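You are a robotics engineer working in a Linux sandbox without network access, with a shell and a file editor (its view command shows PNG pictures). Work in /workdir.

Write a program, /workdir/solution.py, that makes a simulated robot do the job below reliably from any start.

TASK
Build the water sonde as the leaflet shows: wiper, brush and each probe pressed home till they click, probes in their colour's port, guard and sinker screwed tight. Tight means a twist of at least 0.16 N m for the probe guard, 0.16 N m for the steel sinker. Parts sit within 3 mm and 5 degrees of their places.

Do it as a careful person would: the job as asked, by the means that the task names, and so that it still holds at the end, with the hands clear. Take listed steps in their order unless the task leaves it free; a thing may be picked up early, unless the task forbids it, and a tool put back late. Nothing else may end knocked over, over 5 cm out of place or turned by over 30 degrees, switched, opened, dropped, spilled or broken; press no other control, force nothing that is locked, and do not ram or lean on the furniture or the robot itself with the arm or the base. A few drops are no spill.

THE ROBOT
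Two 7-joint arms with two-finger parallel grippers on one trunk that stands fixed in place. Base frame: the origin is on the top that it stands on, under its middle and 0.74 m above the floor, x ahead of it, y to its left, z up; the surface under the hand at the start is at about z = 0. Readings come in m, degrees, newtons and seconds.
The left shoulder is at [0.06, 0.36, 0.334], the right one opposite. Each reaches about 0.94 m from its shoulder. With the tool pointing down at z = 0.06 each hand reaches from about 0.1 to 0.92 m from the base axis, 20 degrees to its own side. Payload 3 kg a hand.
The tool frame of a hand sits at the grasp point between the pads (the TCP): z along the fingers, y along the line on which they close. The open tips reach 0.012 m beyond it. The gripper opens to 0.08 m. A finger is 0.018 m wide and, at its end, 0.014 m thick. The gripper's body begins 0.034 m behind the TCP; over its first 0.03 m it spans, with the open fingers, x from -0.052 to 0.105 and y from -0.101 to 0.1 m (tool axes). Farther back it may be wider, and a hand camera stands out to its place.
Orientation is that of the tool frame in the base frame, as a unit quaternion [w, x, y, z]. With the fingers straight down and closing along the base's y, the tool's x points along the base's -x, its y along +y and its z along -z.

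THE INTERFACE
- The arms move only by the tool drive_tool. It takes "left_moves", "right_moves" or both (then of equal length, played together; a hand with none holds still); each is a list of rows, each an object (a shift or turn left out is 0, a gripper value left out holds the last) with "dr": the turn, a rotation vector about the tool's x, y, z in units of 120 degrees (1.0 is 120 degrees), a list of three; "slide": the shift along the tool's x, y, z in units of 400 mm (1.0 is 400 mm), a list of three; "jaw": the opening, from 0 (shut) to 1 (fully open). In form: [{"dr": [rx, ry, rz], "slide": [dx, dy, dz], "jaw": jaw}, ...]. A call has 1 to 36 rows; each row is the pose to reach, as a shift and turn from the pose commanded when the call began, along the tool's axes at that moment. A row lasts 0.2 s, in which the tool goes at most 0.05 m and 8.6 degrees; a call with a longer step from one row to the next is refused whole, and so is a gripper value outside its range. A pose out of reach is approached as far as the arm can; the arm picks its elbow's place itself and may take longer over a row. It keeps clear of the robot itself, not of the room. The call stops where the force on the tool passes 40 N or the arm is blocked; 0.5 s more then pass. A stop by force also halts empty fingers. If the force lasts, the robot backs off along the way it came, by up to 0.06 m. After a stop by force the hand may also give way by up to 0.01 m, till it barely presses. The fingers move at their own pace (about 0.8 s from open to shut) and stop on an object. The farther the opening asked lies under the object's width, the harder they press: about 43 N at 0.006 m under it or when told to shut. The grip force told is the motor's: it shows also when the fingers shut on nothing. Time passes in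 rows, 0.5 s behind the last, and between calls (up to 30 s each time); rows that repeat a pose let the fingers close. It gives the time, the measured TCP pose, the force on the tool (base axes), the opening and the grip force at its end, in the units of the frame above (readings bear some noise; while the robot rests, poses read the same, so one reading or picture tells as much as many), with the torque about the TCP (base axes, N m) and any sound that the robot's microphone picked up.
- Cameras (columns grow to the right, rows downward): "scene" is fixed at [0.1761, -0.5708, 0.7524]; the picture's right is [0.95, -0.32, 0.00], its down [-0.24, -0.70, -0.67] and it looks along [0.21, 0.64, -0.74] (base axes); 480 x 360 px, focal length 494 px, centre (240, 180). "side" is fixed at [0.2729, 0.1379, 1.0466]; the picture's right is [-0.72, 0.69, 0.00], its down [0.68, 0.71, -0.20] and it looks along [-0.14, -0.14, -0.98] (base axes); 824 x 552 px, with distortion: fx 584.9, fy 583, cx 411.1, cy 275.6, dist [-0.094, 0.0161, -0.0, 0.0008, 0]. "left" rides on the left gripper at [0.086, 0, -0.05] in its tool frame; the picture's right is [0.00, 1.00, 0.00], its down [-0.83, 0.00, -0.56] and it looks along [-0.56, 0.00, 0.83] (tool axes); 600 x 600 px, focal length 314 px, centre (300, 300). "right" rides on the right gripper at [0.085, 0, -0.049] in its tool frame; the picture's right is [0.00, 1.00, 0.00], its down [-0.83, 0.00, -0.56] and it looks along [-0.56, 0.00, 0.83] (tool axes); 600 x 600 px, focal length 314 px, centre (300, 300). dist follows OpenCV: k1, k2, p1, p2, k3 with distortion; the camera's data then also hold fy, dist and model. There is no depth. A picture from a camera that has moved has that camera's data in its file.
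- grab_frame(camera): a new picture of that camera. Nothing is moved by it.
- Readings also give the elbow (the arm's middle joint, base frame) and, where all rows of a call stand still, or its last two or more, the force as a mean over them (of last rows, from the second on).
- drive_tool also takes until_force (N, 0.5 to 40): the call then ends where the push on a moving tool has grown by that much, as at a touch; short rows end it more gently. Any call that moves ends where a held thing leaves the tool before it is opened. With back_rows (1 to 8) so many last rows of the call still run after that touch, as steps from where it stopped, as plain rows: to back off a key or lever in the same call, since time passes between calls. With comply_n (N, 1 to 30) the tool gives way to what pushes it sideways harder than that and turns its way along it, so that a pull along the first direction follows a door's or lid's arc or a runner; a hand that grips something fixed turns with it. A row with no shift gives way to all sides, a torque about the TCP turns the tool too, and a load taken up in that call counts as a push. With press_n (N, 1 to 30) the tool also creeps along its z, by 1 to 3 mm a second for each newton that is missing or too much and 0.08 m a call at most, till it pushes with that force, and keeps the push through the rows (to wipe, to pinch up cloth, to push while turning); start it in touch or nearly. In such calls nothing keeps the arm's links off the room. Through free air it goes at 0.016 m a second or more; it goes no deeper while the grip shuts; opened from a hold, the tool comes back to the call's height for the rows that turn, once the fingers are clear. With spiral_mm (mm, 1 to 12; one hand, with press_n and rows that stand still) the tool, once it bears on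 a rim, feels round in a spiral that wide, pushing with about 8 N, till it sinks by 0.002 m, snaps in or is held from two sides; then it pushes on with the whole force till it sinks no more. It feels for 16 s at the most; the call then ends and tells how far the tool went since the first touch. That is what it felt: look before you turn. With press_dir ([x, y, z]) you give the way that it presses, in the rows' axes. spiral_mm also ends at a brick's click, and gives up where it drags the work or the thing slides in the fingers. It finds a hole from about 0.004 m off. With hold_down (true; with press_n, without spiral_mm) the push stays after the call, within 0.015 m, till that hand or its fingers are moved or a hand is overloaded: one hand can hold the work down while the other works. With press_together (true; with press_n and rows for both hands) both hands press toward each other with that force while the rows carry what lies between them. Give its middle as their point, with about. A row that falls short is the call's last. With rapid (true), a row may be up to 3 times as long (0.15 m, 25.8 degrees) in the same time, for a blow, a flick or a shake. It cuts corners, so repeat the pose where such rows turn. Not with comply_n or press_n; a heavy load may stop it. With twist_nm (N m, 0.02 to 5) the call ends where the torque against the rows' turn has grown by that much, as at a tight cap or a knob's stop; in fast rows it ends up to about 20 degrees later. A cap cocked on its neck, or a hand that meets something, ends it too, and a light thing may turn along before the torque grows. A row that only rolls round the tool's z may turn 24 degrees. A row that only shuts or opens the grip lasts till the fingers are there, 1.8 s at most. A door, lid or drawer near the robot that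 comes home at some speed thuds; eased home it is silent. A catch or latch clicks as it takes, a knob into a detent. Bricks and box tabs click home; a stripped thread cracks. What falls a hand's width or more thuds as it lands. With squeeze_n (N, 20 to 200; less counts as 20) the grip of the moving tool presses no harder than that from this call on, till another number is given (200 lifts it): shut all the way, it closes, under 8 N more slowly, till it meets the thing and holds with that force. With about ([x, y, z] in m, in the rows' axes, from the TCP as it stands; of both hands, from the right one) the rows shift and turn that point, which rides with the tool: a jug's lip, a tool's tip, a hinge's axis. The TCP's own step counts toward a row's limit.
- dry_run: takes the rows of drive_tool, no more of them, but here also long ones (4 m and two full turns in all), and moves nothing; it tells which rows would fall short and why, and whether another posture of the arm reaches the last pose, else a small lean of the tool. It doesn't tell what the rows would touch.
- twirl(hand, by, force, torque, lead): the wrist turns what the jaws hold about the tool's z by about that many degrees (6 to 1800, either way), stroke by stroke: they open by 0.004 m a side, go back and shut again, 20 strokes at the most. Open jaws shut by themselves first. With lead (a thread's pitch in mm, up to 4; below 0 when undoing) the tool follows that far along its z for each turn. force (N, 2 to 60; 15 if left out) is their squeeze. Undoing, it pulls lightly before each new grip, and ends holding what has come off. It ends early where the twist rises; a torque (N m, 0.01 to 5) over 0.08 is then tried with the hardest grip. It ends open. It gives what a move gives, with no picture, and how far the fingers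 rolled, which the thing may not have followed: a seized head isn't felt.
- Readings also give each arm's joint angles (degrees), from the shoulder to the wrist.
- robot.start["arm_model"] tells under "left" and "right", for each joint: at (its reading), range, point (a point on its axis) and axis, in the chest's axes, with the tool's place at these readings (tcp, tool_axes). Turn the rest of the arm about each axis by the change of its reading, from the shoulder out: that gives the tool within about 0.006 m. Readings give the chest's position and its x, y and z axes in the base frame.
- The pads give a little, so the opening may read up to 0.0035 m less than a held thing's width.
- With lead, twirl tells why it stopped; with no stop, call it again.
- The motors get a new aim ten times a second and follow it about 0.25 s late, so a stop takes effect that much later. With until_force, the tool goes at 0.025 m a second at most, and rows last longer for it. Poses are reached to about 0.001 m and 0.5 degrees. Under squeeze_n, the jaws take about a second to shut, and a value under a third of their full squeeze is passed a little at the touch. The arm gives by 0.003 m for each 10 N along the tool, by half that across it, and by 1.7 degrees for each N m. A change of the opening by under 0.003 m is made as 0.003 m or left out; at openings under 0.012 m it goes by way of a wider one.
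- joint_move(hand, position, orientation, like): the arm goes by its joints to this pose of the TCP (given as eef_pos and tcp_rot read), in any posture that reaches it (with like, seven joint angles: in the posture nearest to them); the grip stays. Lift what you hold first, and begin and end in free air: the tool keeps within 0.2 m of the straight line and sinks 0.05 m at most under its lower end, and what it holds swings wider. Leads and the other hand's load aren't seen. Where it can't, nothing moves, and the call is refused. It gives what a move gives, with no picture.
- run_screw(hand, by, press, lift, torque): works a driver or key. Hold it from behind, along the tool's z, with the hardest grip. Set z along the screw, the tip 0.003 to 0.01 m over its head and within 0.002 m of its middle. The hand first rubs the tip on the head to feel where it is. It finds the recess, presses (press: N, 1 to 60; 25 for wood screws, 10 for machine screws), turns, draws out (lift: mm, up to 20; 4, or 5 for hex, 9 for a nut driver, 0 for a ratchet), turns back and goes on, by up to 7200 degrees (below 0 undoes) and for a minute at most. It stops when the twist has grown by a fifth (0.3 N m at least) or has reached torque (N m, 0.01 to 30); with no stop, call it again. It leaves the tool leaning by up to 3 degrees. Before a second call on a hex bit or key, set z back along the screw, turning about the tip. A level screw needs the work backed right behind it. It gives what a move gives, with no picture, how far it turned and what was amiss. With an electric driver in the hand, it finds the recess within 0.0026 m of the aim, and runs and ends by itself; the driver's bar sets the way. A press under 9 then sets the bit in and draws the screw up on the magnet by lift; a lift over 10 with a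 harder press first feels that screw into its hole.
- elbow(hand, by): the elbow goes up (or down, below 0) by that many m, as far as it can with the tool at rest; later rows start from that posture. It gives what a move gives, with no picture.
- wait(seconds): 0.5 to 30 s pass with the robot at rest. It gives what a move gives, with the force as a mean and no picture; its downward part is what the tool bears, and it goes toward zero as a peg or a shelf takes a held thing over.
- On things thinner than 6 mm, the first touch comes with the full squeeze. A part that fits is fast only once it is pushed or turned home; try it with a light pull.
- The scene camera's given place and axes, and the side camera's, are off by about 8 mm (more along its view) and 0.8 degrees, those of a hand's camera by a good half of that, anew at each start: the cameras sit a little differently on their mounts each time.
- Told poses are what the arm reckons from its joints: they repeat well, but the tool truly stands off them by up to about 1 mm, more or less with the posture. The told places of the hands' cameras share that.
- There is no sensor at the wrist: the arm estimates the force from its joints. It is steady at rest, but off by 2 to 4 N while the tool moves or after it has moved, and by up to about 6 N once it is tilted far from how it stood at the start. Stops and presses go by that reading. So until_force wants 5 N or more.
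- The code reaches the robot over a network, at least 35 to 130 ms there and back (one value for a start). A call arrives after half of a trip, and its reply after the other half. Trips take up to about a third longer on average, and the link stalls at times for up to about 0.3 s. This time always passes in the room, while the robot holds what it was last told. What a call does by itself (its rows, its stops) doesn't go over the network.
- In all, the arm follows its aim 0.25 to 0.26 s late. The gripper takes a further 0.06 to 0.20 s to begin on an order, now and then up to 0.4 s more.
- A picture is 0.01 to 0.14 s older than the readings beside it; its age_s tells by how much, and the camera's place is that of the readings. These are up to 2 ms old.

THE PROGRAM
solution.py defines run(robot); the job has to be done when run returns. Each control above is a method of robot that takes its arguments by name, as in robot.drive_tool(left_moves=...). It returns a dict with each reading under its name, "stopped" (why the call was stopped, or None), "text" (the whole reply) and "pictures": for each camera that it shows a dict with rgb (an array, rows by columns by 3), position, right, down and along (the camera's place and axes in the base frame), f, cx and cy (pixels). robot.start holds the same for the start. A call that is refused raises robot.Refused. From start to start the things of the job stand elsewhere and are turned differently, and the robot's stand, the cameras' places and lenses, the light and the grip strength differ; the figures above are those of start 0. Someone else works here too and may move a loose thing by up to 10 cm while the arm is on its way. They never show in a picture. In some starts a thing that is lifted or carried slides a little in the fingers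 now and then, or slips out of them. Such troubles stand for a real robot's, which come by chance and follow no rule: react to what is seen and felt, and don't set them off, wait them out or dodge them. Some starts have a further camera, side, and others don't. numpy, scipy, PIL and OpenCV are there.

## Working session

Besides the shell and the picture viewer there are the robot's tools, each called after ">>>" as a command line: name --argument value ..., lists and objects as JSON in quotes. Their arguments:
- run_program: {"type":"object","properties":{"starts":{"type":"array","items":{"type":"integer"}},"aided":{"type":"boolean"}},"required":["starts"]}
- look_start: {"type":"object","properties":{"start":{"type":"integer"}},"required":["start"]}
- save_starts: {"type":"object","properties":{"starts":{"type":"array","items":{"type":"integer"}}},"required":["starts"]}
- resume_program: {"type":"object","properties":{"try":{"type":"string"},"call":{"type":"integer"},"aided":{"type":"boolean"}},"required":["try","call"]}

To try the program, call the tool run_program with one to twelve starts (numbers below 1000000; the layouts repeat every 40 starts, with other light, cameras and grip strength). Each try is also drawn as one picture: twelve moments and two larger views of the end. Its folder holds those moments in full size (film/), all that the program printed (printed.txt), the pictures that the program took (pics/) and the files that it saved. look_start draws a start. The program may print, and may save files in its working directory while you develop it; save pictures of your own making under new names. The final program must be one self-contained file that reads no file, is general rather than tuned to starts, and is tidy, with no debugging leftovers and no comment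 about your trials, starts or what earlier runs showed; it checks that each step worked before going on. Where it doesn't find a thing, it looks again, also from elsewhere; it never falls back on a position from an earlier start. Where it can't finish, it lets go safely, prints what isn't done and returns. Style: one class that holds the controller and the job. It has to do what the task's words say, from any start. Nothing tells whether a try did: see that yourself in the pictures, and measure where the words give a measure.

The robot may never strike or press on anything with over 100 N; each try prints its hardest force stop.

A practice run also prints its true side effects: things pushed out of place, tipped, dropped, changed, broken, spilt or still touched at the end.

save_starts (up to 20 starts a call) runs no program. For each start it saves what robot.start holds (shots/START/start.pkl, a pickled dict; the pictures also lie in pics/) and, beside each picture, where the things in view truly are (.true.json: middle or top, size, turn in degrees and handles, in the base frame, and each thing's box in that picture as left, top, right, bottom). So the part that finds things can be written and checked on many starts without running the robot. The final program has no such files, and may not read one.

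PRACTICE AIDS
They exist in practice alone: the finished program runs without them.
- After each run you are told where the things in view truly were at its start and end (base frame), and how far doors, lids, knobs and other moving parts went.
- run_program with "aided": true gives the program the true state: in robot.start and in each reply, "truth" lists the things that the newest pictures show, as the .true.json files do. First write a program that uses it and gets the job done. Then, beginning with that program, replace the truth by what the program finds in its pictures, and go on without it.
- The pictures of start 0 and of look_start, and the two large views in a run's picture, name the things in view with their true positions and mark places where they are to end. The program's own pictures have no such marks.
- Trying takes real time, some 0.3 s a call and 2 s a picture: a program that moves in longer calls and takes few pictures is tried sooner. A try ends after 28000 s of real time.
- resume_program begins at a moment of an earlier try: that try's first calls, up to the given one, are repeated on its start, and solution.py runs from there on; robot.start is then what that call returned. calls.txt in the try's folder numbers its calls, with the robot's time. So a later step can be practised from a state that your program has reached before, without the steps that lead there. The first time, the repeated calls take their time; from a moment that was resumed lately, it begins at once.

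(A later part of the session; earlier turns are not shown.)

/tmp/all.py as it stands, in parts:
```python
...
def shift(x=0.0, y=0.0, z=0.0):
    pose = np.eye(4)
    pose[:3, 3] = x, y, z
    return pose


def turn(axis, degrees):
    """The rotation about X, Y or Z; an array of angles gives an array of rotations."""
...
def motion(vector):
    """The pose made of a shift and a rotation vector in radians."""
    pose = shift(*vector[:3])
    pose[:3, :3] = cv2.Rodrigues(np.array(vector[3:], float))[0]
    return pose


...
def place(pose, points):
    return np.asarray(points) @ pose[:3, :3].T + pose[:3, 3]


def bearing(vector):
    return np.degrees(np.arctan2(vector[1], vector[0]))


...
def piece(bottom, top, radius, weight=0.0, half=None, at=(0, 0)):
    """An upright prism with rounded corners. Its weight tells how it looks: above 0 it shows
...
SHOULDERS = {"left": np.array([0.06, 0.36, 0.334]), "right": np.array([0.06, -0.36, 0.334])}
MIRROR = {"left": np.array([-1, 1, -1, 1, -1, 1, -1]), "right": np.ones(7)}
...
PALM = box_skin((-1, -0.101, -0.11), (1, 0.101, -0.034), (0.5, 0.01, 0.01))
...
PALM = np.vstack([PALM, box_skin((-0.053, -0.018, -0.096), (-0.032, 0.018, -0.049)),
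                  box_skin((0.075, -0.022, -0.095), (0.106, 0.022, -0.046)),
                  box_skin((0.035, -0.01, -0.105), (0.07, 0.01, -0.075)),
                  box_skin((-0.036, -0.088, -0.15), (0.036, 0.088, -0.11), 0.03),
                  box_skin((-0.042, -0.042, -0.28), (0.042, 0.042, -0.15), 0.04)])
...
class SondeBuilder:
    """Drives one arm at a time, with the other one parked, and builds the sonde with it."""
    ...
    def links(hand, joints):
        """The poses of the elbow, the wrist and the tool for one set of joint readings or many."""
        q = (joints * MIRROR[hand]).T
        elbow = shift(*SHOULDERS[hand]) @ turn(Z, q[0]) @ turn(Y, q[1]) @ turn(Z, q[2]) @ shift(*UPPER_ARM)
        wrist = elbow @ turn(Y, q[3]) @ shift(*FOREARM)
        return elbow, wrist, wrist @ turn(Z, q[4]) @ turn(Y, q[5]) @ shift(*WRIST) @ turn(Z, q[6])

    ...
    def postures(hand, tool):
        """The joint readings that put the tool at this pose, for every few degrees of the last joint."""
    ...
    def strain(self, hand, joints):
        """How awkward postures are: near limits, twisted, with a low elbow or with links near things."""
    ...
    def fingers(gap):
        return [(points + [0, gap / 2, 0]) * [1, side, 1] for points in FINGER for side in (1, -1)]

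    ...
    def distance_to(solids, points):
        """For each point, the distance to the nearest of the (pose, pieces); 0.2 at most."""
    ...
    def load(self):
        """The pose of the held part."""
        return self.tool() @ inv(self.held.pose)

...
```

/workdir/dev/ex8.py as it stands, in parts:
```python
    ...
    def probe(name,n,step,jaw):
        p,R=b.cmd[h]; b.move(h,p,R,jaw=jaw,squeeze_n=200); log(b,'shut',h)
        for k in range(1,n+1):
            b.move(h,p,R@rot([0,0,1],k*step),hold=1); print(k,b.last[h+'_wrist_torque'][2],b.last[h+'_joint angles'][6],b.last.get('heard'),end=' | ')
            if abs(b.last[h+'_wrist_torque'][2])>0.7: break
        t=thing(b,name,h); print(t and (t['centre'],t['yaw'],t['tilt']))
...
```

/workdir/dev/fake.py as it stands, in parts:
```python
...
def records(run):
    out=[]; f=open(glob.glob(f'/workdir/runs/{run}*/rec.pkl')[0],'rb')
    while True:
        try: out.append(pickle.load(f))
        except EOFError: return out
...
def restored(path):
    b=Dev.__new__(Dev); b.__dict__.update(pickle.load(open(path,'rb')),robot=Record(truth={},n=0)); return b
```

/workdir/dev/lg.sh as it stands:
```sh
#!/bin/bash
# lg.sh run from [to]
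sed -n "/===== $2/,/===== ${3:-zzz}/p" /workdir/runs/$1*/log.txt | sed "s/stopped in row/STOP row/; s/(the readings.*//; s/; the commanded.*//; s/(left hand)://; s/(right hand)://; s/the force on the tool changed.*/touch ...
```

View /tmp/g1.png

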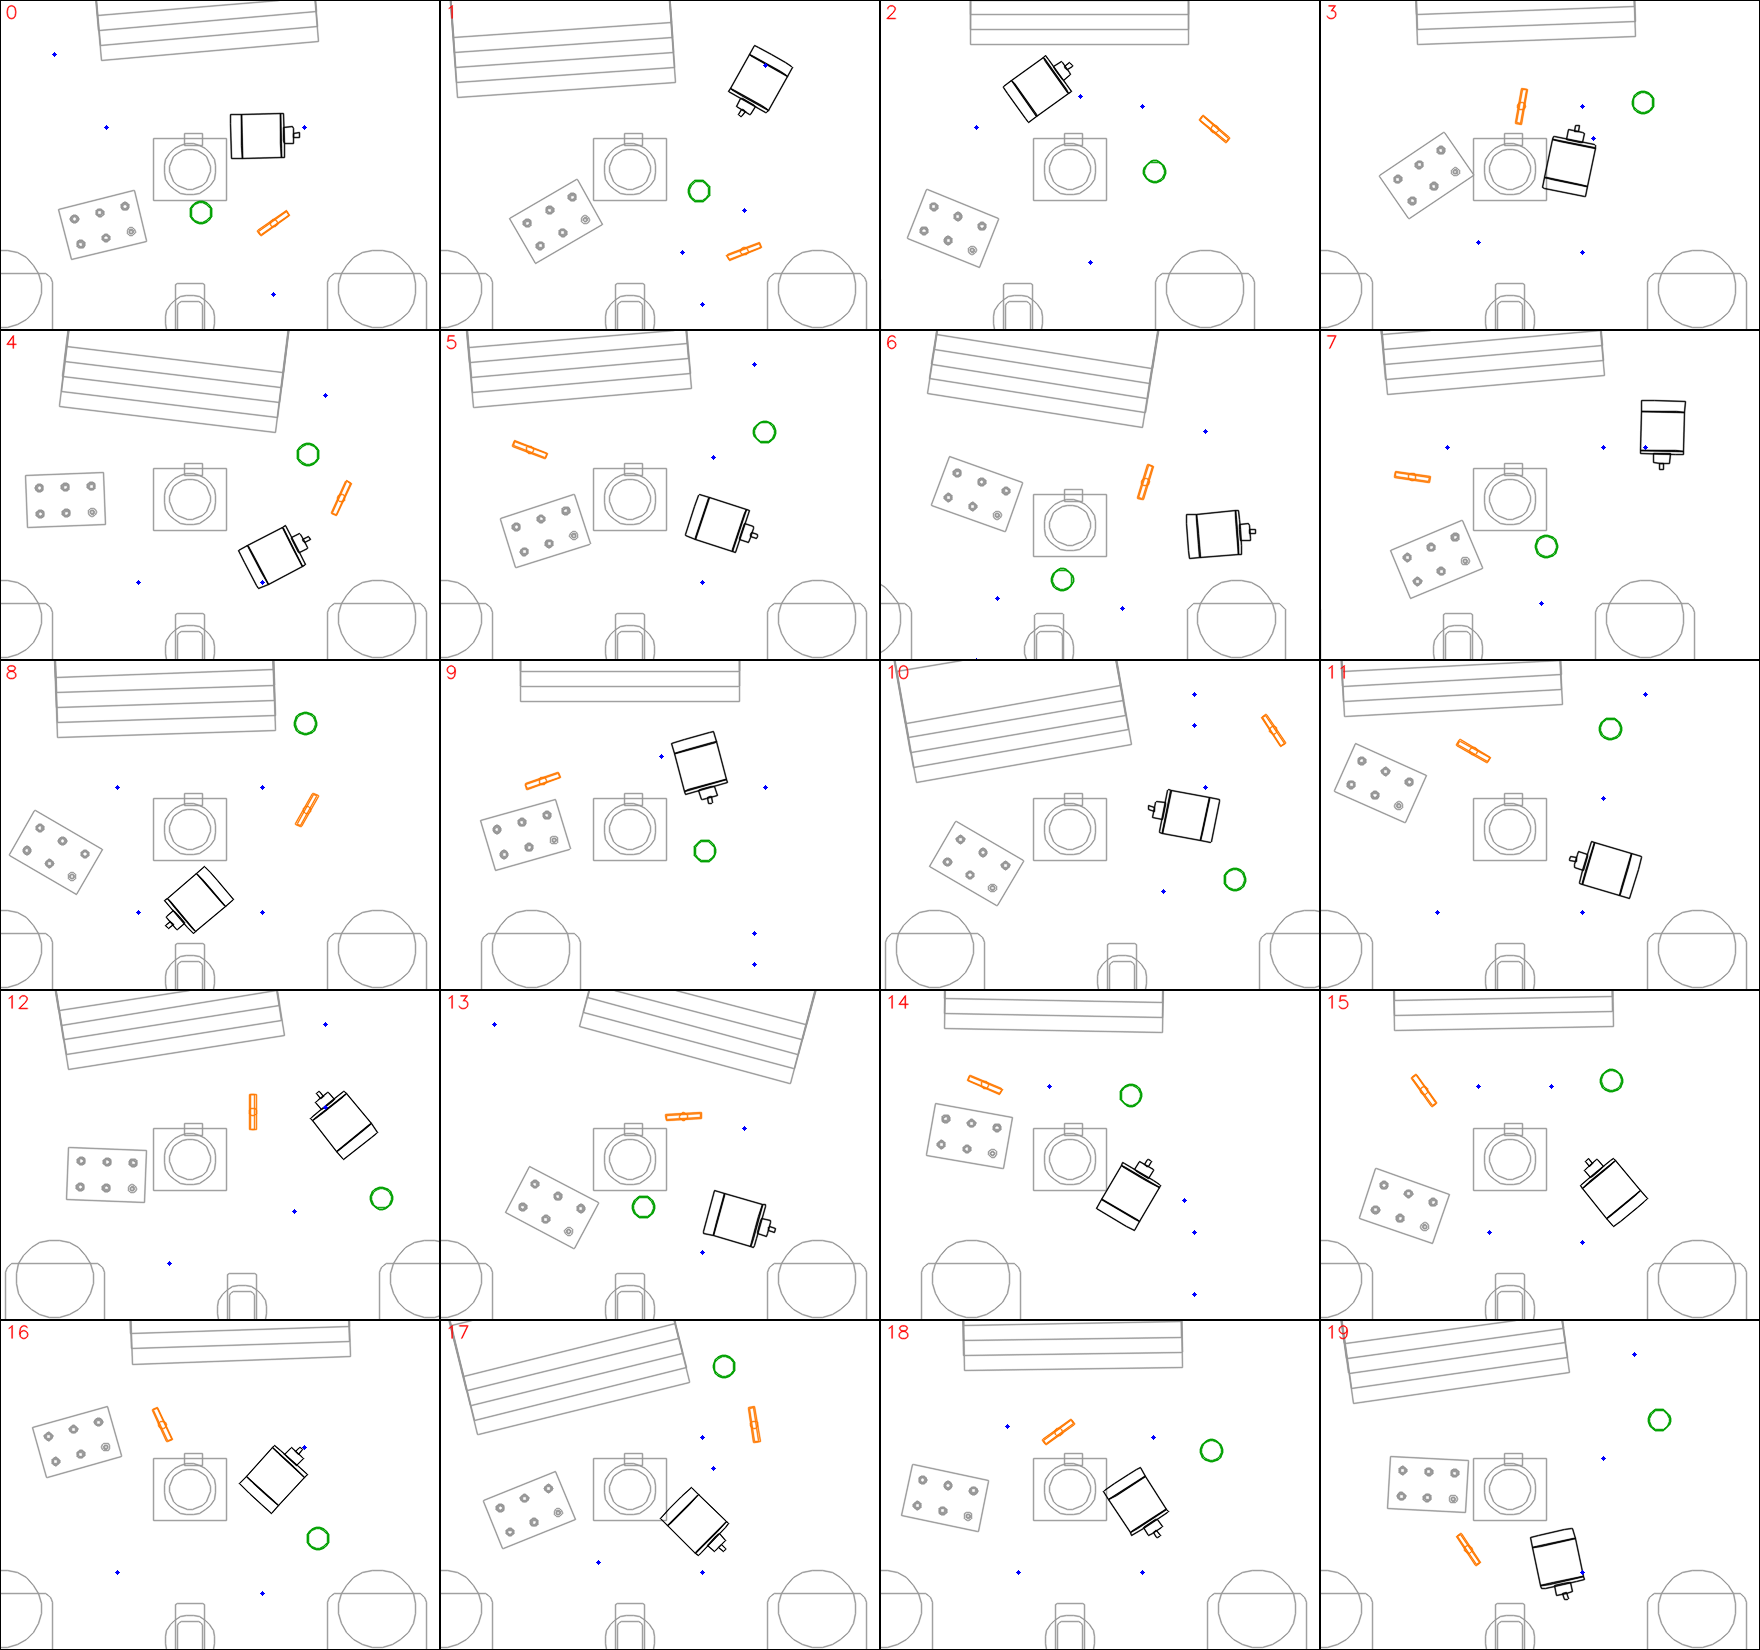

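View /tmp/g2.png

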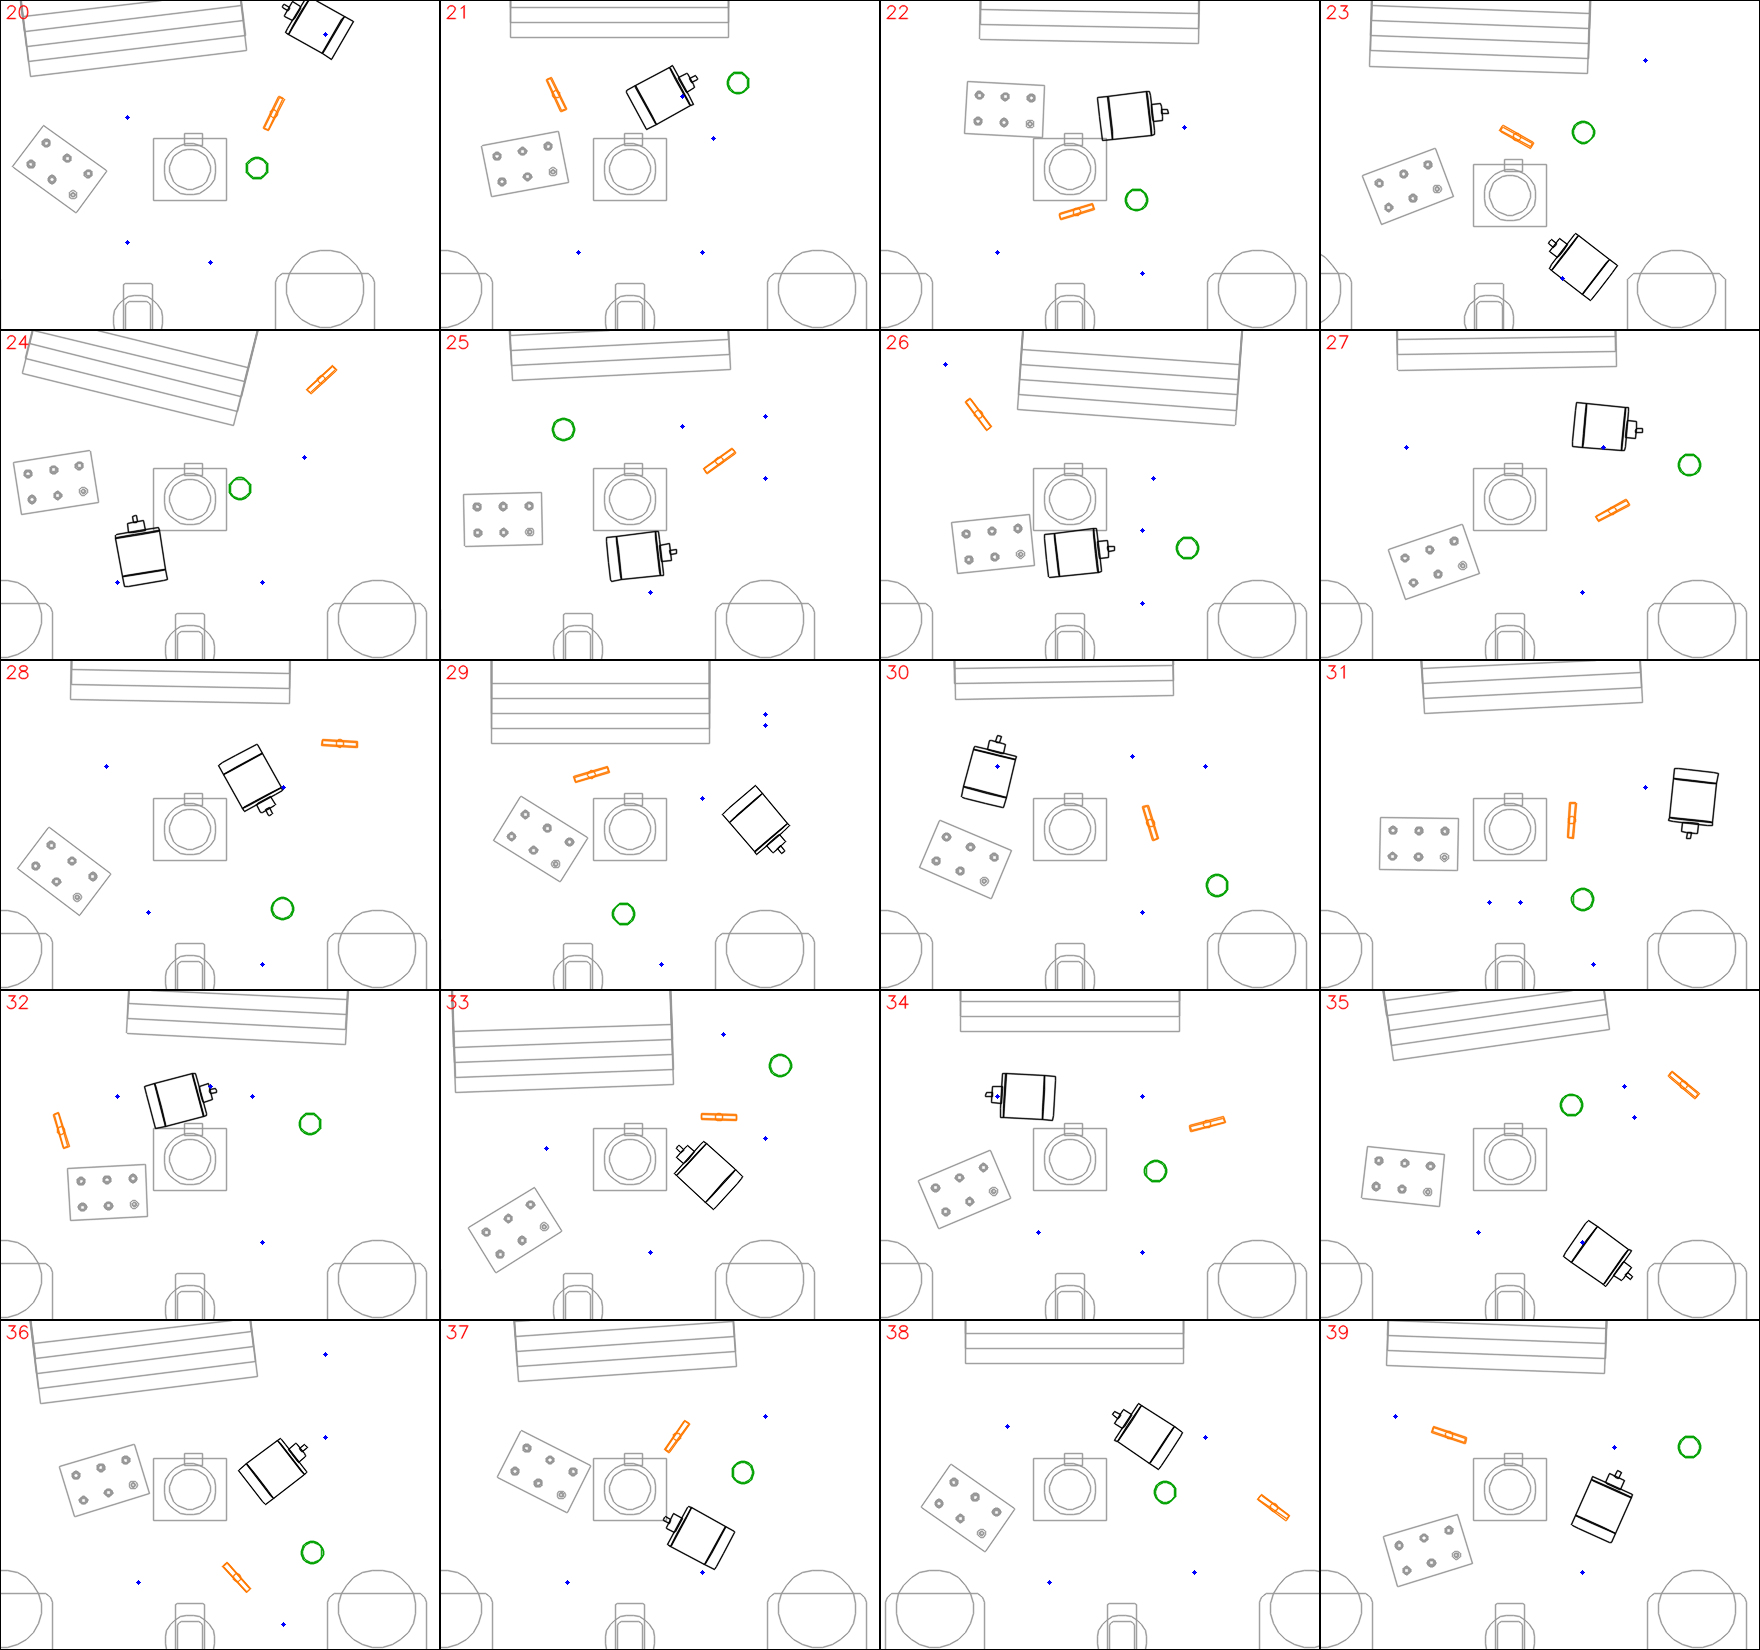

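```bash
cd /workdir/dev && grep -h dry ../runs/025_start{41,52}/log.txt | grep -E "1[0-9][0-9]\.0 deg|69.0 deg" | cut -c1-150; cat > t5.py <<'EOF'
from fake import *
out,qr=pickle.load(open('/workdir/runs/026_start45/probe.pkl','rb'))
b=restored('/workdir/runs/025_start45/state_185.pkl')
def seg(P,a,c):
    d=c-a; t=np.clip(((P-a)@d)/(d@d),0,1); return norm(P-a-t[...,None]*d,axis=-1)
SR,SL=SHOULDERS['right'],SHOULDERS['left']; ax=np.array([-np.sin(np.radians(qr[0])),np.cos(np.radians(qr[0])),0])
eo=b.links('right',qr)[0][:3,3]
H=np.vstack([PALM]+b.fingers(0.08))
D=[]
for tool,d,t in out:
    lab='every row' in t or 'another posture' in t
    Q=b.postures('left',tool); s=b.strain('left',Q); e,w,_=b.links('left',Q)
    P=place(tool,H); E,W=e[:,:3,3],w[:,:3,3]
    y6=(w@turn(Z,(Q*MIRROR['left'])[:,4]))[:,:3,Y]
    arm=np.concatenate([np.linspace(E,W,6),[W+0.06*y6,W-0.06*y6]]).transpose(1,0,2)
    f={}
    for nm,S in(('R',SR),('L',SL)):
        f['foot'+nm]=b.distance_to([(shift(*S[:2]),[piece(0,0.02,0.02,half=(0.09,0.095),at=(-0.06,0)),piece(0,0.14,0.075)])],P).min()
        f['hcol'+nm]=seg(P,S*[1,1,0],S+[0,0,0.2*(nm=='R')]).min()
        f['acol'+nm]=seg(arm,S*[1,1,0],S+[0,0,0.25*(nm=='R')])
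    f['hbul']=seg(P,SR-0.07*ax,SR+0.07*ax).min(); f['abul']=seg(arm,SR-0.07*ax,SR+0.07*ax)
    D.append((lab,t,tool,s,f))
pickle.dump(D,open('/tmp/D.pkl','wb'))
def pred(D,p,smax=7):
    r=[]
    for lab,t,tool,s,f in D:
        ok=min(f['footR'],f['footL'])>p[0] and min(f['hcolR'],f['hcolL'])>p[1] and f['hbul']>p[2]
        A=(np.minimum(f['acolR'],f['acolL'])[:,:6].min(axis=1)>p[3])&(f['abul'][:,:6].min(axis=1)>p[4])&(s<smax)
        r.append(ok and A.any())
    return np.array(r)
lab=np.array([d[0] for d in D]); cand=np.array([d[3].min()<7 for d in D])
p=[0.019,0.08,0.085,0.13,0.13]
for it in range(2):
  for k,vals in enumerate([np.arange(0.012,0.03,0.002),np.arange(0.07,0.11,0.005),np.arange(0.06,0.12,0.005),np.arange(0.1,0.2,0.01),np.arange(0.1,0.2,0.01)]):
    res=[]
    for v in vals:
        q=list(p); q[k]=v; r=pred(D,q); res.append(((r&~lab).sum(),(~r&lab&cand).sum(),v))
    if it: print(k,' '.join(f'{v:.3f}:{a}/{c}' for a,c,v in res))
    p[k]=min(res,key=lambda x:8*x[0]+x[1])[2]
print(p); r=pred(D,p)
for i in np.where(r&~lab)[0]:
    l,t,tool,s,f=D[i]; k=s.argmin(); print(tool[:3,3].round(2),f"tilt{np.degrees(np.arccos(-tool[2,2])):.0f} s{s.min():.1f}",{n:round(float(v if np.ndim(v)==0 else v[k].min()),3) for n,v in f.items()},t[27:130])
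EOF
python t5.py
```

```text
  #50 dry right hand would fall short: row 19, 20, 21, 22, 23, 24, 25, 26 (row 19: joint 7 at its end (1 is at the shoulder); short by 0.002 m and 69.
  #104 dry right hand would fall short: row 19, 20, 21, 22, 23, 24, 25, 26 (row 19: the arm would meet the robot's body; short by 0.003 m and 115.0 de
  #94 dry right hand would fall short: row 16, 17, 18, 19, 20, 21, 22, 23, 24, 25, 26 (row 16: joint 2, 7 at its end (1 is at the shoulder); short by 
  #107 dry right hand would fall short: row 22, 23, 24, 25, 26 (row 22: the arm would meet the robot's body; short by 0.003 m and 122.0 degrees; anoth
  #134 dry right hand would fall short: row 17, 18, 19, 20, 21, 22, 23, 24, 25, 26 (row 17: joint 2, 7 at its end (1 is at the shoulder); short by 0.0
0 0.012:27/32 0.014:24/32 0.016:19/33 0.018:15/33 0.020:14/35 0.022:13/35 0.024:12/36 0.026:11/36 0.028:10/38
1 0.070:10/38 0.075:10/38 0.080:10/42 0.085:9/46 0.090:8/57 0.095:8/71 0.100:7/81 0.105:7/99
2 0.060:25/14 0.065:21/15 0.070:18/16 0.075:16/21 0.080:13/28 0.085:10/38 0.090:10/49 0.095:10/62 0.100:10/72 0.105:10/83 0.110:10/89 0.115:10/100
3 0.100:10/38 0.110:10/38 0.120:10/38 0.130:10/38 0.140:10/38 0.150:10/38 0.160:10/38 0.170:10/38 0.180:10/38 0.190:10/38
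4 0.100:11/36 0.110:11/36 0.120:11/36 0.130:11/36 0.140:11/36 0.150:11/36 0.160:11/36 0.170:11/37 0.180:11/38 0.190:10/38
[np.float64(0.028), np.float64(0.07), np.float64(0.08500000000000002), np.float64(0.1), np.float64(0.18999999999999995)]
[-0.01 -0.18  0.1 ] tilt25 s5.4 {'footR': 0.086, 'hcolR': 0.161, 'acolR': 0.351, 'footL': 0.2, 'hcolL': 0.404, 'acolL': 0.316, 'hbul': 0.169, 'abul': 0.296}  row 2 (row 2: the arm would meet the robot's body; short by 0.031 m and 0.0 degrees; no clear posture 
[ 0.22 -0.3   0.45] tilt0 s0.4 {'footR': 0.2, 'hcolR': 0.095, 'acolR': 0.173, 'footL': 0.2, 'hcolL': 0.605, 'acolL': 0.327, 'hbul': 0.163, 'abul': 0.359}  row 2 (row 2: the arm would meet the other arm; short by 0.024 m and 0.0 degrees; no clear posture rea
[ 0.25 -0.2   0.45] tilt25 s0.4 {'footR': 0.2, 'hcolR': 0.134, 'acolR': 0.182, 'footL': 0.2, 'hcolL': 0.553, 'acolL': 0.327, 'hbul': 0.22, 'abul': 0.361}  row 2 (row 2: the arm would meet the other arm; short by 0.015 m and 0.0 degrees; no clear posture rea
[ 0.01 -0.15  0.1 ] tilt0 s2.1 {'footR': 0.034, 'hcolR': 0.108, 'acolR': 0.235, 'footL': 0.2, 'hcolL': 0.46, 'acolL': 0.318, 'hbul': 0.125, 'abul': 0.22}  row 1, 2 (row 1: the arm would meet the robot's body; short by 0.065 m and 17.0 degrees; no clear post
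[0.03 0.13 0.03] tilt25 s4.2 {'footR': 0.2, 'hcolR': 0.391, 'acolR': 0.44, 'footL': 0.046, 'hcolL': 0.131, 'acolL': 0.165, 'hbul': 0.396, 'abul': 0.404}  row 2 (row 2: the arm would meet the robot's body; short by 0.021 m and 0.0 degrees; no clear posture 
[ 0.22 -0.3   0.45] tilt0 s0.5 {'footR': 0.2, 'hcolR': 0.082, 'acolR': 0.173, 'footL': 0.2, 'hcolL': 0.605, 'acolL': 0.327, 'hbul': 0.142, 'abul': 0.359}  row 2 (row 2: the arm would meet the other arm; short by 0.022 m and 0.0 degrees; no clear posture rea
[-0.01 -0.15  0.03] tilt0 s3.0 {'footR': 0.05, 'hcolR': 0.141, 'acolR': 0.222, 'footL': 0.2, 'hcolL': 0.405, 'acolL': 0.322, 'hbul': 0.117, 'abul': 0.223}  row 1, 2 (row 1: the arm would meet the robot's body; short by 0.18 m and 65.0 degrees; no clear postu
[ 0.02 -0.13  0.1 ] tilt0 s4.9 {'footR': 0.083, 'hcolR': 0.148, 'acolR': 0.257, 'footL': 0.2, 'hcolL': 0.383, 'acolL': 0.312, 'hbul': 0.129, 'abul': 0.24}  row 2 (row 2: the arm would meet the robot's body; short by 0.04 m and 0.0 degrees; no clear posture r
[ 0.23 -0.44  0.1 ] tilt25 s1.1 {'footR': 0.044, 'hcolR': 0.119, 'acolR': 0.16, 'footL': 0.2, 'hcolL': 0.701, 'acolL': 0.327, 'hbul': 0.138, 'abul': 0.121}  row 1, 2 (row 1: the arm is stretched; short by 0.021 m and 4.0 degrees; no clear posture reaches the 
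[ 0.25 -0.33  0.45] tilt0 s0.6 {'footR': 0.2, 'hcolR': 0.086, 'acolR': 0.164, 'footL': 0.2, 'hcolL': 0.683, 'acolL': 0.327, 'hbul': 0.14, 'abul': 0.354}  row 1, 2 (row 1: joint 7 at its end (1 is at the shoulder); short by 0.095 m and 36.0 degrees; no clea
```

```bash
cd /workdir && W=200 dev/lg.sh 025_start41 "blue" "purple" | sed "s/head pan.*//" | head -24; echo; W=200 dev/lg.sh 025_start47 brush guard | sed "s/head pan.*//"| head -24; echo;  W=200 dev/lg.sh 025_start51 guard | sed "s/head pan.*//" | head -32; cd dev; python sl.py 025
```

```text
===== blue probe after call 126
plan blue probe 0 right tilt 0 w 0.014 cost 2.2 2.2s
  #128 t217.4 r 20  p[0.2117 0.1561 0.1151] F[-1 -0 0] Tz0.04 g0.03 q[62 19 12 130 -8 32 -41]
hover blue probe #129 r0.88 d [-1.1 -2.1  0. ] err[-0.8 0.7 0.0] yaw 0.0 true -60.0 tilt 0
  #130 t219.1 r 5 {uf: 8} p[0.2100 0.1552 0.0963] F[1 -0 -1] Tz0.01 g0.03 q[62 21 11 130 -8 29 -40]
  #131 t221.3 r 8 {uf: 8} p[0.2100 0.1545 0.0656] F[-1 1 -0] Tz0.24 g0.03 q[63 26 10 130 -10 25 -39]
  #132 t222.5 r 1  p[0.2101 0.1546 0.0656] F[-0 0 1] Tz0.19 g0.0141 q[62 26 10 129 -10 26 -40]
  #133 t223.8 r 2  p[0.2104 0.1540 0.1168] F[-1 -1 -1] Tz-0.20 g0.0 q[60 19 13 130 -7 32 -41] STOP row 2  the held thing left the tool
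RECOVER blue probe
note blue probe [0.2105 0.1542 0.0612] err[-0.6 0.1 51.2] yaw -0.4 true -58.0 tilt 0
  #134 t224.9 r 1  p[0.2104 0.1539 0.1167] F[-1 -1 -1] Tz-0.20 g0.0219 q[60 19 13 130 -7 32 -41]
  #135 t226.1 r 3  p[0.2102 0.1538 0.2173] F[0 -1 -2] Tz-0.16 g0.0219 q[58 7 16 128 -2 45 -44]
  #137 t229.4 r 10  p[0.2590 0.1401 0.3294] F[-1 -1 0] Tz0.05 g0.0801 q[57 4 12 112 -2 74 -4]
  #140 t231.2 r 5  p[0.2199 0.1685 0.3302] F[1 -1 -0] Tz-0.06 g0.0801 q[59 7 15 109 -1 75 0]
find purple probe [138, 141] r0.67 err[-0.7 0.7 0.0] yaw 0.0 true -60.0 tilt 0
note blue probe [0.2106 0.1533 0.01  ] err[-0.4 -0.7 0.0] yaw 0.0 true -58.0 tilt 0
note purple probe [0.1855 0.1979 0.01  ] err[-0.5 0.9 0.0] yaw 0.0 true -60.0 tilt 0
plan blue probe 0 right tilt 0 w 0.014 cost 2.2 3.9s
  #143 t236.8 r 11  p[0.2185 0.1627 0.0963] F[1 1 2] Tz0.08 g0.0303 q[58 23 15 127 -13 33 -32] STOP row 9  the force on the tool passed its limit at 40 N 
RECOVER blue probe
  #144 t237.9 r 3  p[0.2184 0.1621 0.1961] F[2 -1 -2] Tz-0.08 g0.0303 q[55 11 19 126 -6 45 -36]
plan blue probe 0 right tilt 0 w 0.014 cost 2.3 2.3s
  #146 t242.2 r 7  p[0.2115 0.1536 0.1153] F[0 0 -1] Tz-0.11 g0.0303 q[59 19 14 130 -9 31 -10]
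hover blue probe #147 r0.87 d [0.2 1.2 0. ] err[-0.2 0.5 0.0] yaw 0.0 true -58.0 tilt 0

===== brush after call 180
  #182 t359.4 r 10  p[0.3757 0.0617 0.3299] F[1 0 -2] Tz-0.16 g0.0801 q[53 2 0 114 -1 73 -5]
  #185 t361.7 r 6  p[0.2897 0.1149 0.3302] F[1 -0 -2] Tz-0.12 g0.0801 q[58 2 6 114 1 73 5]
find brush [183, 186] r0.85 err[0.3 0.2 -0.3] yaw 80.8 true 81.0 tilt 0
note brush [0.3333 0.0882 0.    ] err[0.3 0.2 -0.3] yaw 80.8 true 81.0 tilt 0
plan brush 0 right tilt 0 w 0.014 cost 4.4 0.4s
  #188 t366.1 r 10  p[0.3329 0.0881 0.0650] F[1 0 -2] Tz-0.15 g0.0297 q[52 24 6 132 -5 25 -18]
hover brush #189 r0.91 d [ 0.8 -0.8  0. ] err[1.1 -0.6 -0.3] yaw 80.9 true 81.0 tilt 0
  #190 t368.3 r 6 {uf: 8} p[0.3340 0.0875 0.0439] F[-0 1 -1] Tz0.08 g0.0297 q[53 27 5 131 -6 22 -18]
  #191 t370.5 r 8 {uf: 8} p[0.3342 0.0872 0.0147] F[1 0 -2] Tz-0.12 g0.0297 q[53 32 4 130 -7 18 -17]
  #192 t371.7 r 1  p[0.3343 0.0872 0.0147] F[1 0 -2] Tz-0.12 g0.0 q[53 32 4 130 -7 18 -17]
RECOVER brush
  #193 t372.8 r 1  p[0.3343 0.0872 0.0146] F[1 0 -2] Tz-0.12 g0.012 q[53 32 4 130 -7 18 -17]
  #194 t374.1 r 3  p[0.3336 0.0871 0.1144] F[0 -1 -2] Tz-0.09 g0.012 q[50 17 8 133 -4 30 -19]
  #196 t377.4 r 9  p[0.3777 0.0630 0.3306] F[1 1 -2] Tz-0.06 g0.0801 q[48 3 6 114 -1 74 -5]
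  #199 t379.6 r 6  p[0.2918 0.1135 0.3298] F[0 0 -2] Tz-0.10 g0.0801 q[53 3 11 114 0 74 6]
find brush [197, 200] r0.85 err[0.1 0.1 -0.3] yaw 77.0 true 76.0 tilt 0
note brush [0.3881 0.0571 0.    ] err[0.1 0.1 -0.3] yaw 77.0 true 76.0 tilt 0
plan brush 0 right tilt -12 w 0.068 cost 5.7 0.5s
  #202 t384.2 r 13  p[0.3891 0.0581 0.0637] F[0 1 -2] Tz-0.08 g0.0801 q[50 26 0 126 19 34 47]
hover brush #203 r0.88 d [-0.5 -0.1  0. ] err[-0.4 -0.1 -0.3] yaw 76.5 true 76.0 tilt 0
  #204 t386.1 r 5 {uf: 8} p[0.3883 0.0567 0.0450] F[1 0 -1] Tz0.00 g0.0801 q[50 29 1 125 20 33 46]
  #205 t388.3 r 8 {uf: 8} p[0.3868 0.0574 0.0142] F[2 0 -2] Tz-0.01 g0.0801 q[49 33 1 124 21 29 46]
  #206 t389.9 r 1  p[0.3868 0.0574 0.0140] F[2 1 -2] Tz-0.03 g0.0672 q[49 33 1 124 21 29 46]

===== guard after call 188
  #190 t319.9 l 18  p[0.2200 -0.1927 0.3307] F[2 0 -1] Tz-0.09 g0.0799 q[49 12 27 103 -5 76 4]
  #193 t321.7 l 5  p[0.2633 -0.1645 0.3299] F[0 -0 -1] Tz-0.02 g0.0799 q[45 9 25 106 -4 75 -2]
find guard [191, 194] r0.68 err[1.7 2.0 -0.5] yaw 73.7 true 156.0 tilt 90
note guard [ 0.1993 -0.2399  0.0425] err[1.7 2.0 -0.5] yaw 73.7 true 156.0 tilt 90
plan guard 0 None 0.0s
plan guard 4 right tilt -45 w 0.0125 cost 9.0 0.8s
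  #195 t324.7 l 3  p[0.2631 -0.1650 0.4504] F[0 1 -2] Tz-0.01 g0.0799 q[45 8 26 91 -4 92 -3]
  #196 t329.4 l JM  p[0.4914 0.7217 0.4579] F[0 -1 -2] Tz-0.21 g0.0799 q[49 -1 -88 100 -0 80 1]
  #197 t334.9 r JM  p[0.2105 -0.2013 0.4502] F[2 -0 -1] Tz-0.25 g0.0217 q[55 -33 3 133 -12 122 -199]
  #199 t338.4 r 12  p[0.2092 -0.2030 0.1305] F[0 -2 -2] Tz-0.11 g0.0287 q[54 -4 2 160 -13 69 -188]
hover guard #200 r0.17 d [0.5 4.8 0. ] err[1.8 6.9 -0.5] yaw 74.0 true 156.0 tilt 90
RECOVER guard
  #201 t339.8 r 3  p[0.2087 -0.2028 0.2304] F[1 -1 -2] Tz-0.15 g0.0287 q[54 -21 3 157 -11 87 -192]
  #202 dry right hand would fall short: row 22, 23, 24, 25, 26 (row 22: joint 2, 7 at its end (1 is at the shoulder); short by 0.003 m and 101.0 degrees; another posture of the arm reaches the last po
  #203 t341.5 r 5  p[0.2089 -0.2017 0.4501] F[3 -1 -1] Tz-0.28 g0.0287 q[55 -33 3 133 -12 123 -199]
  #204 t346.7 r JM  p[0.3132 -0.1425 0.4497] F[1 0 -1] Tz-0.07 g0.0287 q[32 -34 7 132 2 92 -12]
  #206 t349.0 r 6  p[0.3137 -0.1432 0.3302] F[1 1 -2] Tz-0.01 g0.0797 q[32 -32 8 148 2 74 -11]
  #209 t351.0 r 6  p[0.2374 -0.0768 0.3306] F[1 1 -1] Tz0.00 g0.0797 q[39 -34 17 148 10 74 -1]
find guard [207, 210] r0.66 err[-0.4 -0.0 -0.5] yaw 73.8 true 156.0 tilt 90
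note guard [ 0.1973 -0.2419  0.0425] err[-0.4 -0.0 -0.5] yaw 73.8 true 156.0 tilt 90
plan guard 0 None 0.0s
plan guard 4 right tilt 67 w 0.0315 cost 8.0 0.4s
  #212 t355.9 r 10  p[0.2292 -0.1291 0.0926] F[2 -2 0] Tz-0.05 g0.0477 q[35 -1 22 161 -10 42 -9]
hover guard #213 r0.37 d [ 0.5 -1.4  0. ] err[-0.7 -1.3 -0.5] yaw 74.4 true 156.0 tilt 90
  #214 t357.8 r 6 {uf: 8} p[0.2305 -0.1294 0.0723] F[-1 -0 0] Tz0.28 g0.0477 q[34 4 21 161 -14 39 -6]
  #215 t360.0 r 8 {uf: 8} p[0.2294 -0.1297 0.0425] F[0 -0 -1] Tz0.04 g0.0477 q[35 10 19 160 -21 33 -1]
  #216 t361.2 r 1  p[0.2294 -0.1296 0.0426] F[-0 -1 -1] Tz0.01 g0.0314 q[35 10 19 160 -21 33 -1]
  #217 t362.2 r 2  p[0.2288 -0.1302 0.0925] F[0 -0 -2] Tz0.03 g0.0314 q[34 -2 22 162 -10 41 -10]
  #219 t365.6 r 22  p[0.4010 -0.1579 0.1729] F[-0 -1 -1] Tz0.01 g0.0 q[18 11 1 131 26 78 -93] heard: thud STOP row 12  the held thing left the tool
RECOVER guard
note guard [ 0.3704 -0.2522  0.1087] err[39.3 -120.9 82.3] yaw 72.1 true 47.0 tilt 156
025_start41
   #133 blue probe d2 dt1.3 z0.07>0.12 d[-1  0 51] gap0.0 at[0.211, 0.154, 0.047] tilt0 
   #272 guard d9 dt3.0 z0.09>0.39 d[-343    7   67] gap0.0 at[0.322, -0.18, 0.068] tilt122 thud
025_start42
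   #109 green probe d21 dt5.0 z0.12>0.20 d[-17 -17 162] gap0.0 at[0.316, -0.022, 0.014] tilt79 thud
025_start43

025_start45

025_start46
   #128 blue probe d2 dt1.2 z0.07>0.12 d[ 1  1 51] gap0.0 at[0.324, 0.13, 0.047] tilt0 
025_start47
   #113 green probe d2 dt1.1 z0.07>0.12 d[ 1  0 50] gap0.0 at[0.152, 0.031, 0.047] tilt0 
025_start50
   #295 sinker d16 dt3.2 z0.07>0.20 d[ 13 -54 185] gap0.0 at[0.165, -0.169, 0.011] tilt180 
025_start51
   #118 green probe d8['press_n'] dt15.0 z0.16>0.15 d[-3  1  0] gap0.0137 at[0.314, 0.018, 0.13] tilt3 snap
   #219 guard d22 dt4.4 z0.09>0.17 d[-90 -50 111] gap0.0 at[0.348, -0.079, 0.062] tilt156 thud
025_start52

025_start53
```

```bash
cd /workdir/dev && cat > t5.py <<'EOF'
from fake import *
rec=records('025_start41'); b=SondeBuilder.__new__(SondeBuilder); b.hand='right'; b.reply=rec[140][2]; T=b.tool()
for r in rec[143][1]['right_moves']:
    P=T@motion(np.r_[np.array(r['slide'])*0.4,np.radians(np.array(r['dr'])*120)]); print(P[:3,3],bearing(P[:2,0]),P[2,2], r.get('jaw'))
print(rec[143][2]['text'][:1500])
print([(t['name'],t['centre']) for t in rec[143][2]['truth']])
EOF
python t5.py; sed -n 140,146p ../runs/025_start41/calls.txt | cut -c1-200
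```

```text
[0.2199 0.1685 0.3302] -106.20294813994356 -0.9851197944524148 0.375
[0.2263 0.175  0.2918] -100.55758521894975 -0.9888377886734552 None
[0.2304 0.1788 0.2528] -94.5707399466661 -0.9919642058541115 None
[0.2321 0.1798 0.2135] -88.19403720573882 -0.9946150991970727 None
[0.2311 0.1778 0.1752] -81.61285390227697 -0.9967492463976102 None
[0.2276 0.1731 0.1393] -75.03433234443575 -0.9983529956098492 None
[0.2216 0.166  0.1057] -68.46470729585685 -0.9994436578220177 None
[0.2136 0.1567 0.0768] -62.054956033085325 -0.9999646424238914 None
[0.2106 0.1533 0.116 ] -60.000000000000036 -1.0000000000000002 None
[0.2106 0.1533 0.116 ] -60.00000000000002 -1.0000000000000002 None
[0.2106 0.1533 0.116 ] -60.000000000000036 -1.0000000000000002 None
time: 236.8
left_eef_pos: [0.4914, 0.7222, 0.4574]
left_tcp_rot: [0.001, -0.341, 0.94, 0.0]
left_force: [0.1, 0.0, 3.0]
left_wrist_torque: [0.0, -0.05, 0.02]
left_finger_gap: 0.0801
left_grasp_force: 0.1
left_joint angles: [47.3, -0.9, -86.9, 100.1, -0.9, 79.8, 0.5]
left_elbow: [0.1199, 0.4161, 0.6499]
right_eef_pos: [0.2185, 0.1627, 0.0963]
right_tcp_rot: [0.011, 0.84, -0.542, 0.011]
right_force: [0.6, 1.0, 1.5]
right_wrist_torque: [-0.07, 0.18, 0.08]
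right_finger_gap: 0.0303
right_grasp_force: 0.0
right_joint angles: [57.7, 23.4, 14.9, 126.6, -12.6, 33.0, -32.1]
right_elbow: [0.1479, -0.1811, 0.5919]
right joints allow a turn about the tool's z of: [190.0, -210.0]
chest position: [0.0001, -0.0, 0.3341]
chest axes: [[1.0, 0.0, 0.0], [0.0, 1.0, 0.0], [0.0, 0.0, 1.0]]
stops so far: 1, the hardest at 40 N
stopped in row 9 (right hand): the force on the tool passed its limit at 40 N (the readings are from after the stop); the commanded pose is now the measured one
[('wiper motor', [0.29, 0.001, 0.135]), ('acidity probe', [0.211, 0.154, 0.047]), ('conductivity probe', [0.281, -0.028, 0.13]), ('oxygen probe', [0.314, -0.017, 0.13]), ('turbidity probe', [0.314, 0.017, 0.13]), ('nitrate probe', [0.186, 0.197, 0.047]), ('wiper brush', [0.132, -0.22, 0.008]), ('probe guard', [0.45, -0.244, 0.043]), ('steel sinker', [0.248, -0.133, 0.011]), ('probe block', [0.189, 0.142, 0.011]), ('leaflet', [0.51, 0.127, 0.133]), ('flow valve', [0.245, 0.441, 0.025]), ('extraction cartridge', [0.295, 0.441, 0.047]), ('flow valve', [0.245, 0.487, 0.025]), ('extraction cartridge', [0.295, 0.487, 0.047]), ('bleed knob', [0.39, 0.46, 0.01])]
140 231.2 s drive_tool
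141 231.3 s grab_frame
142 233.8 s dry_run
143 236.8 s drive_tool
144 237.9 s drive_tool
145 240.3 s dry_run
146 242.2 s drive_tool
```

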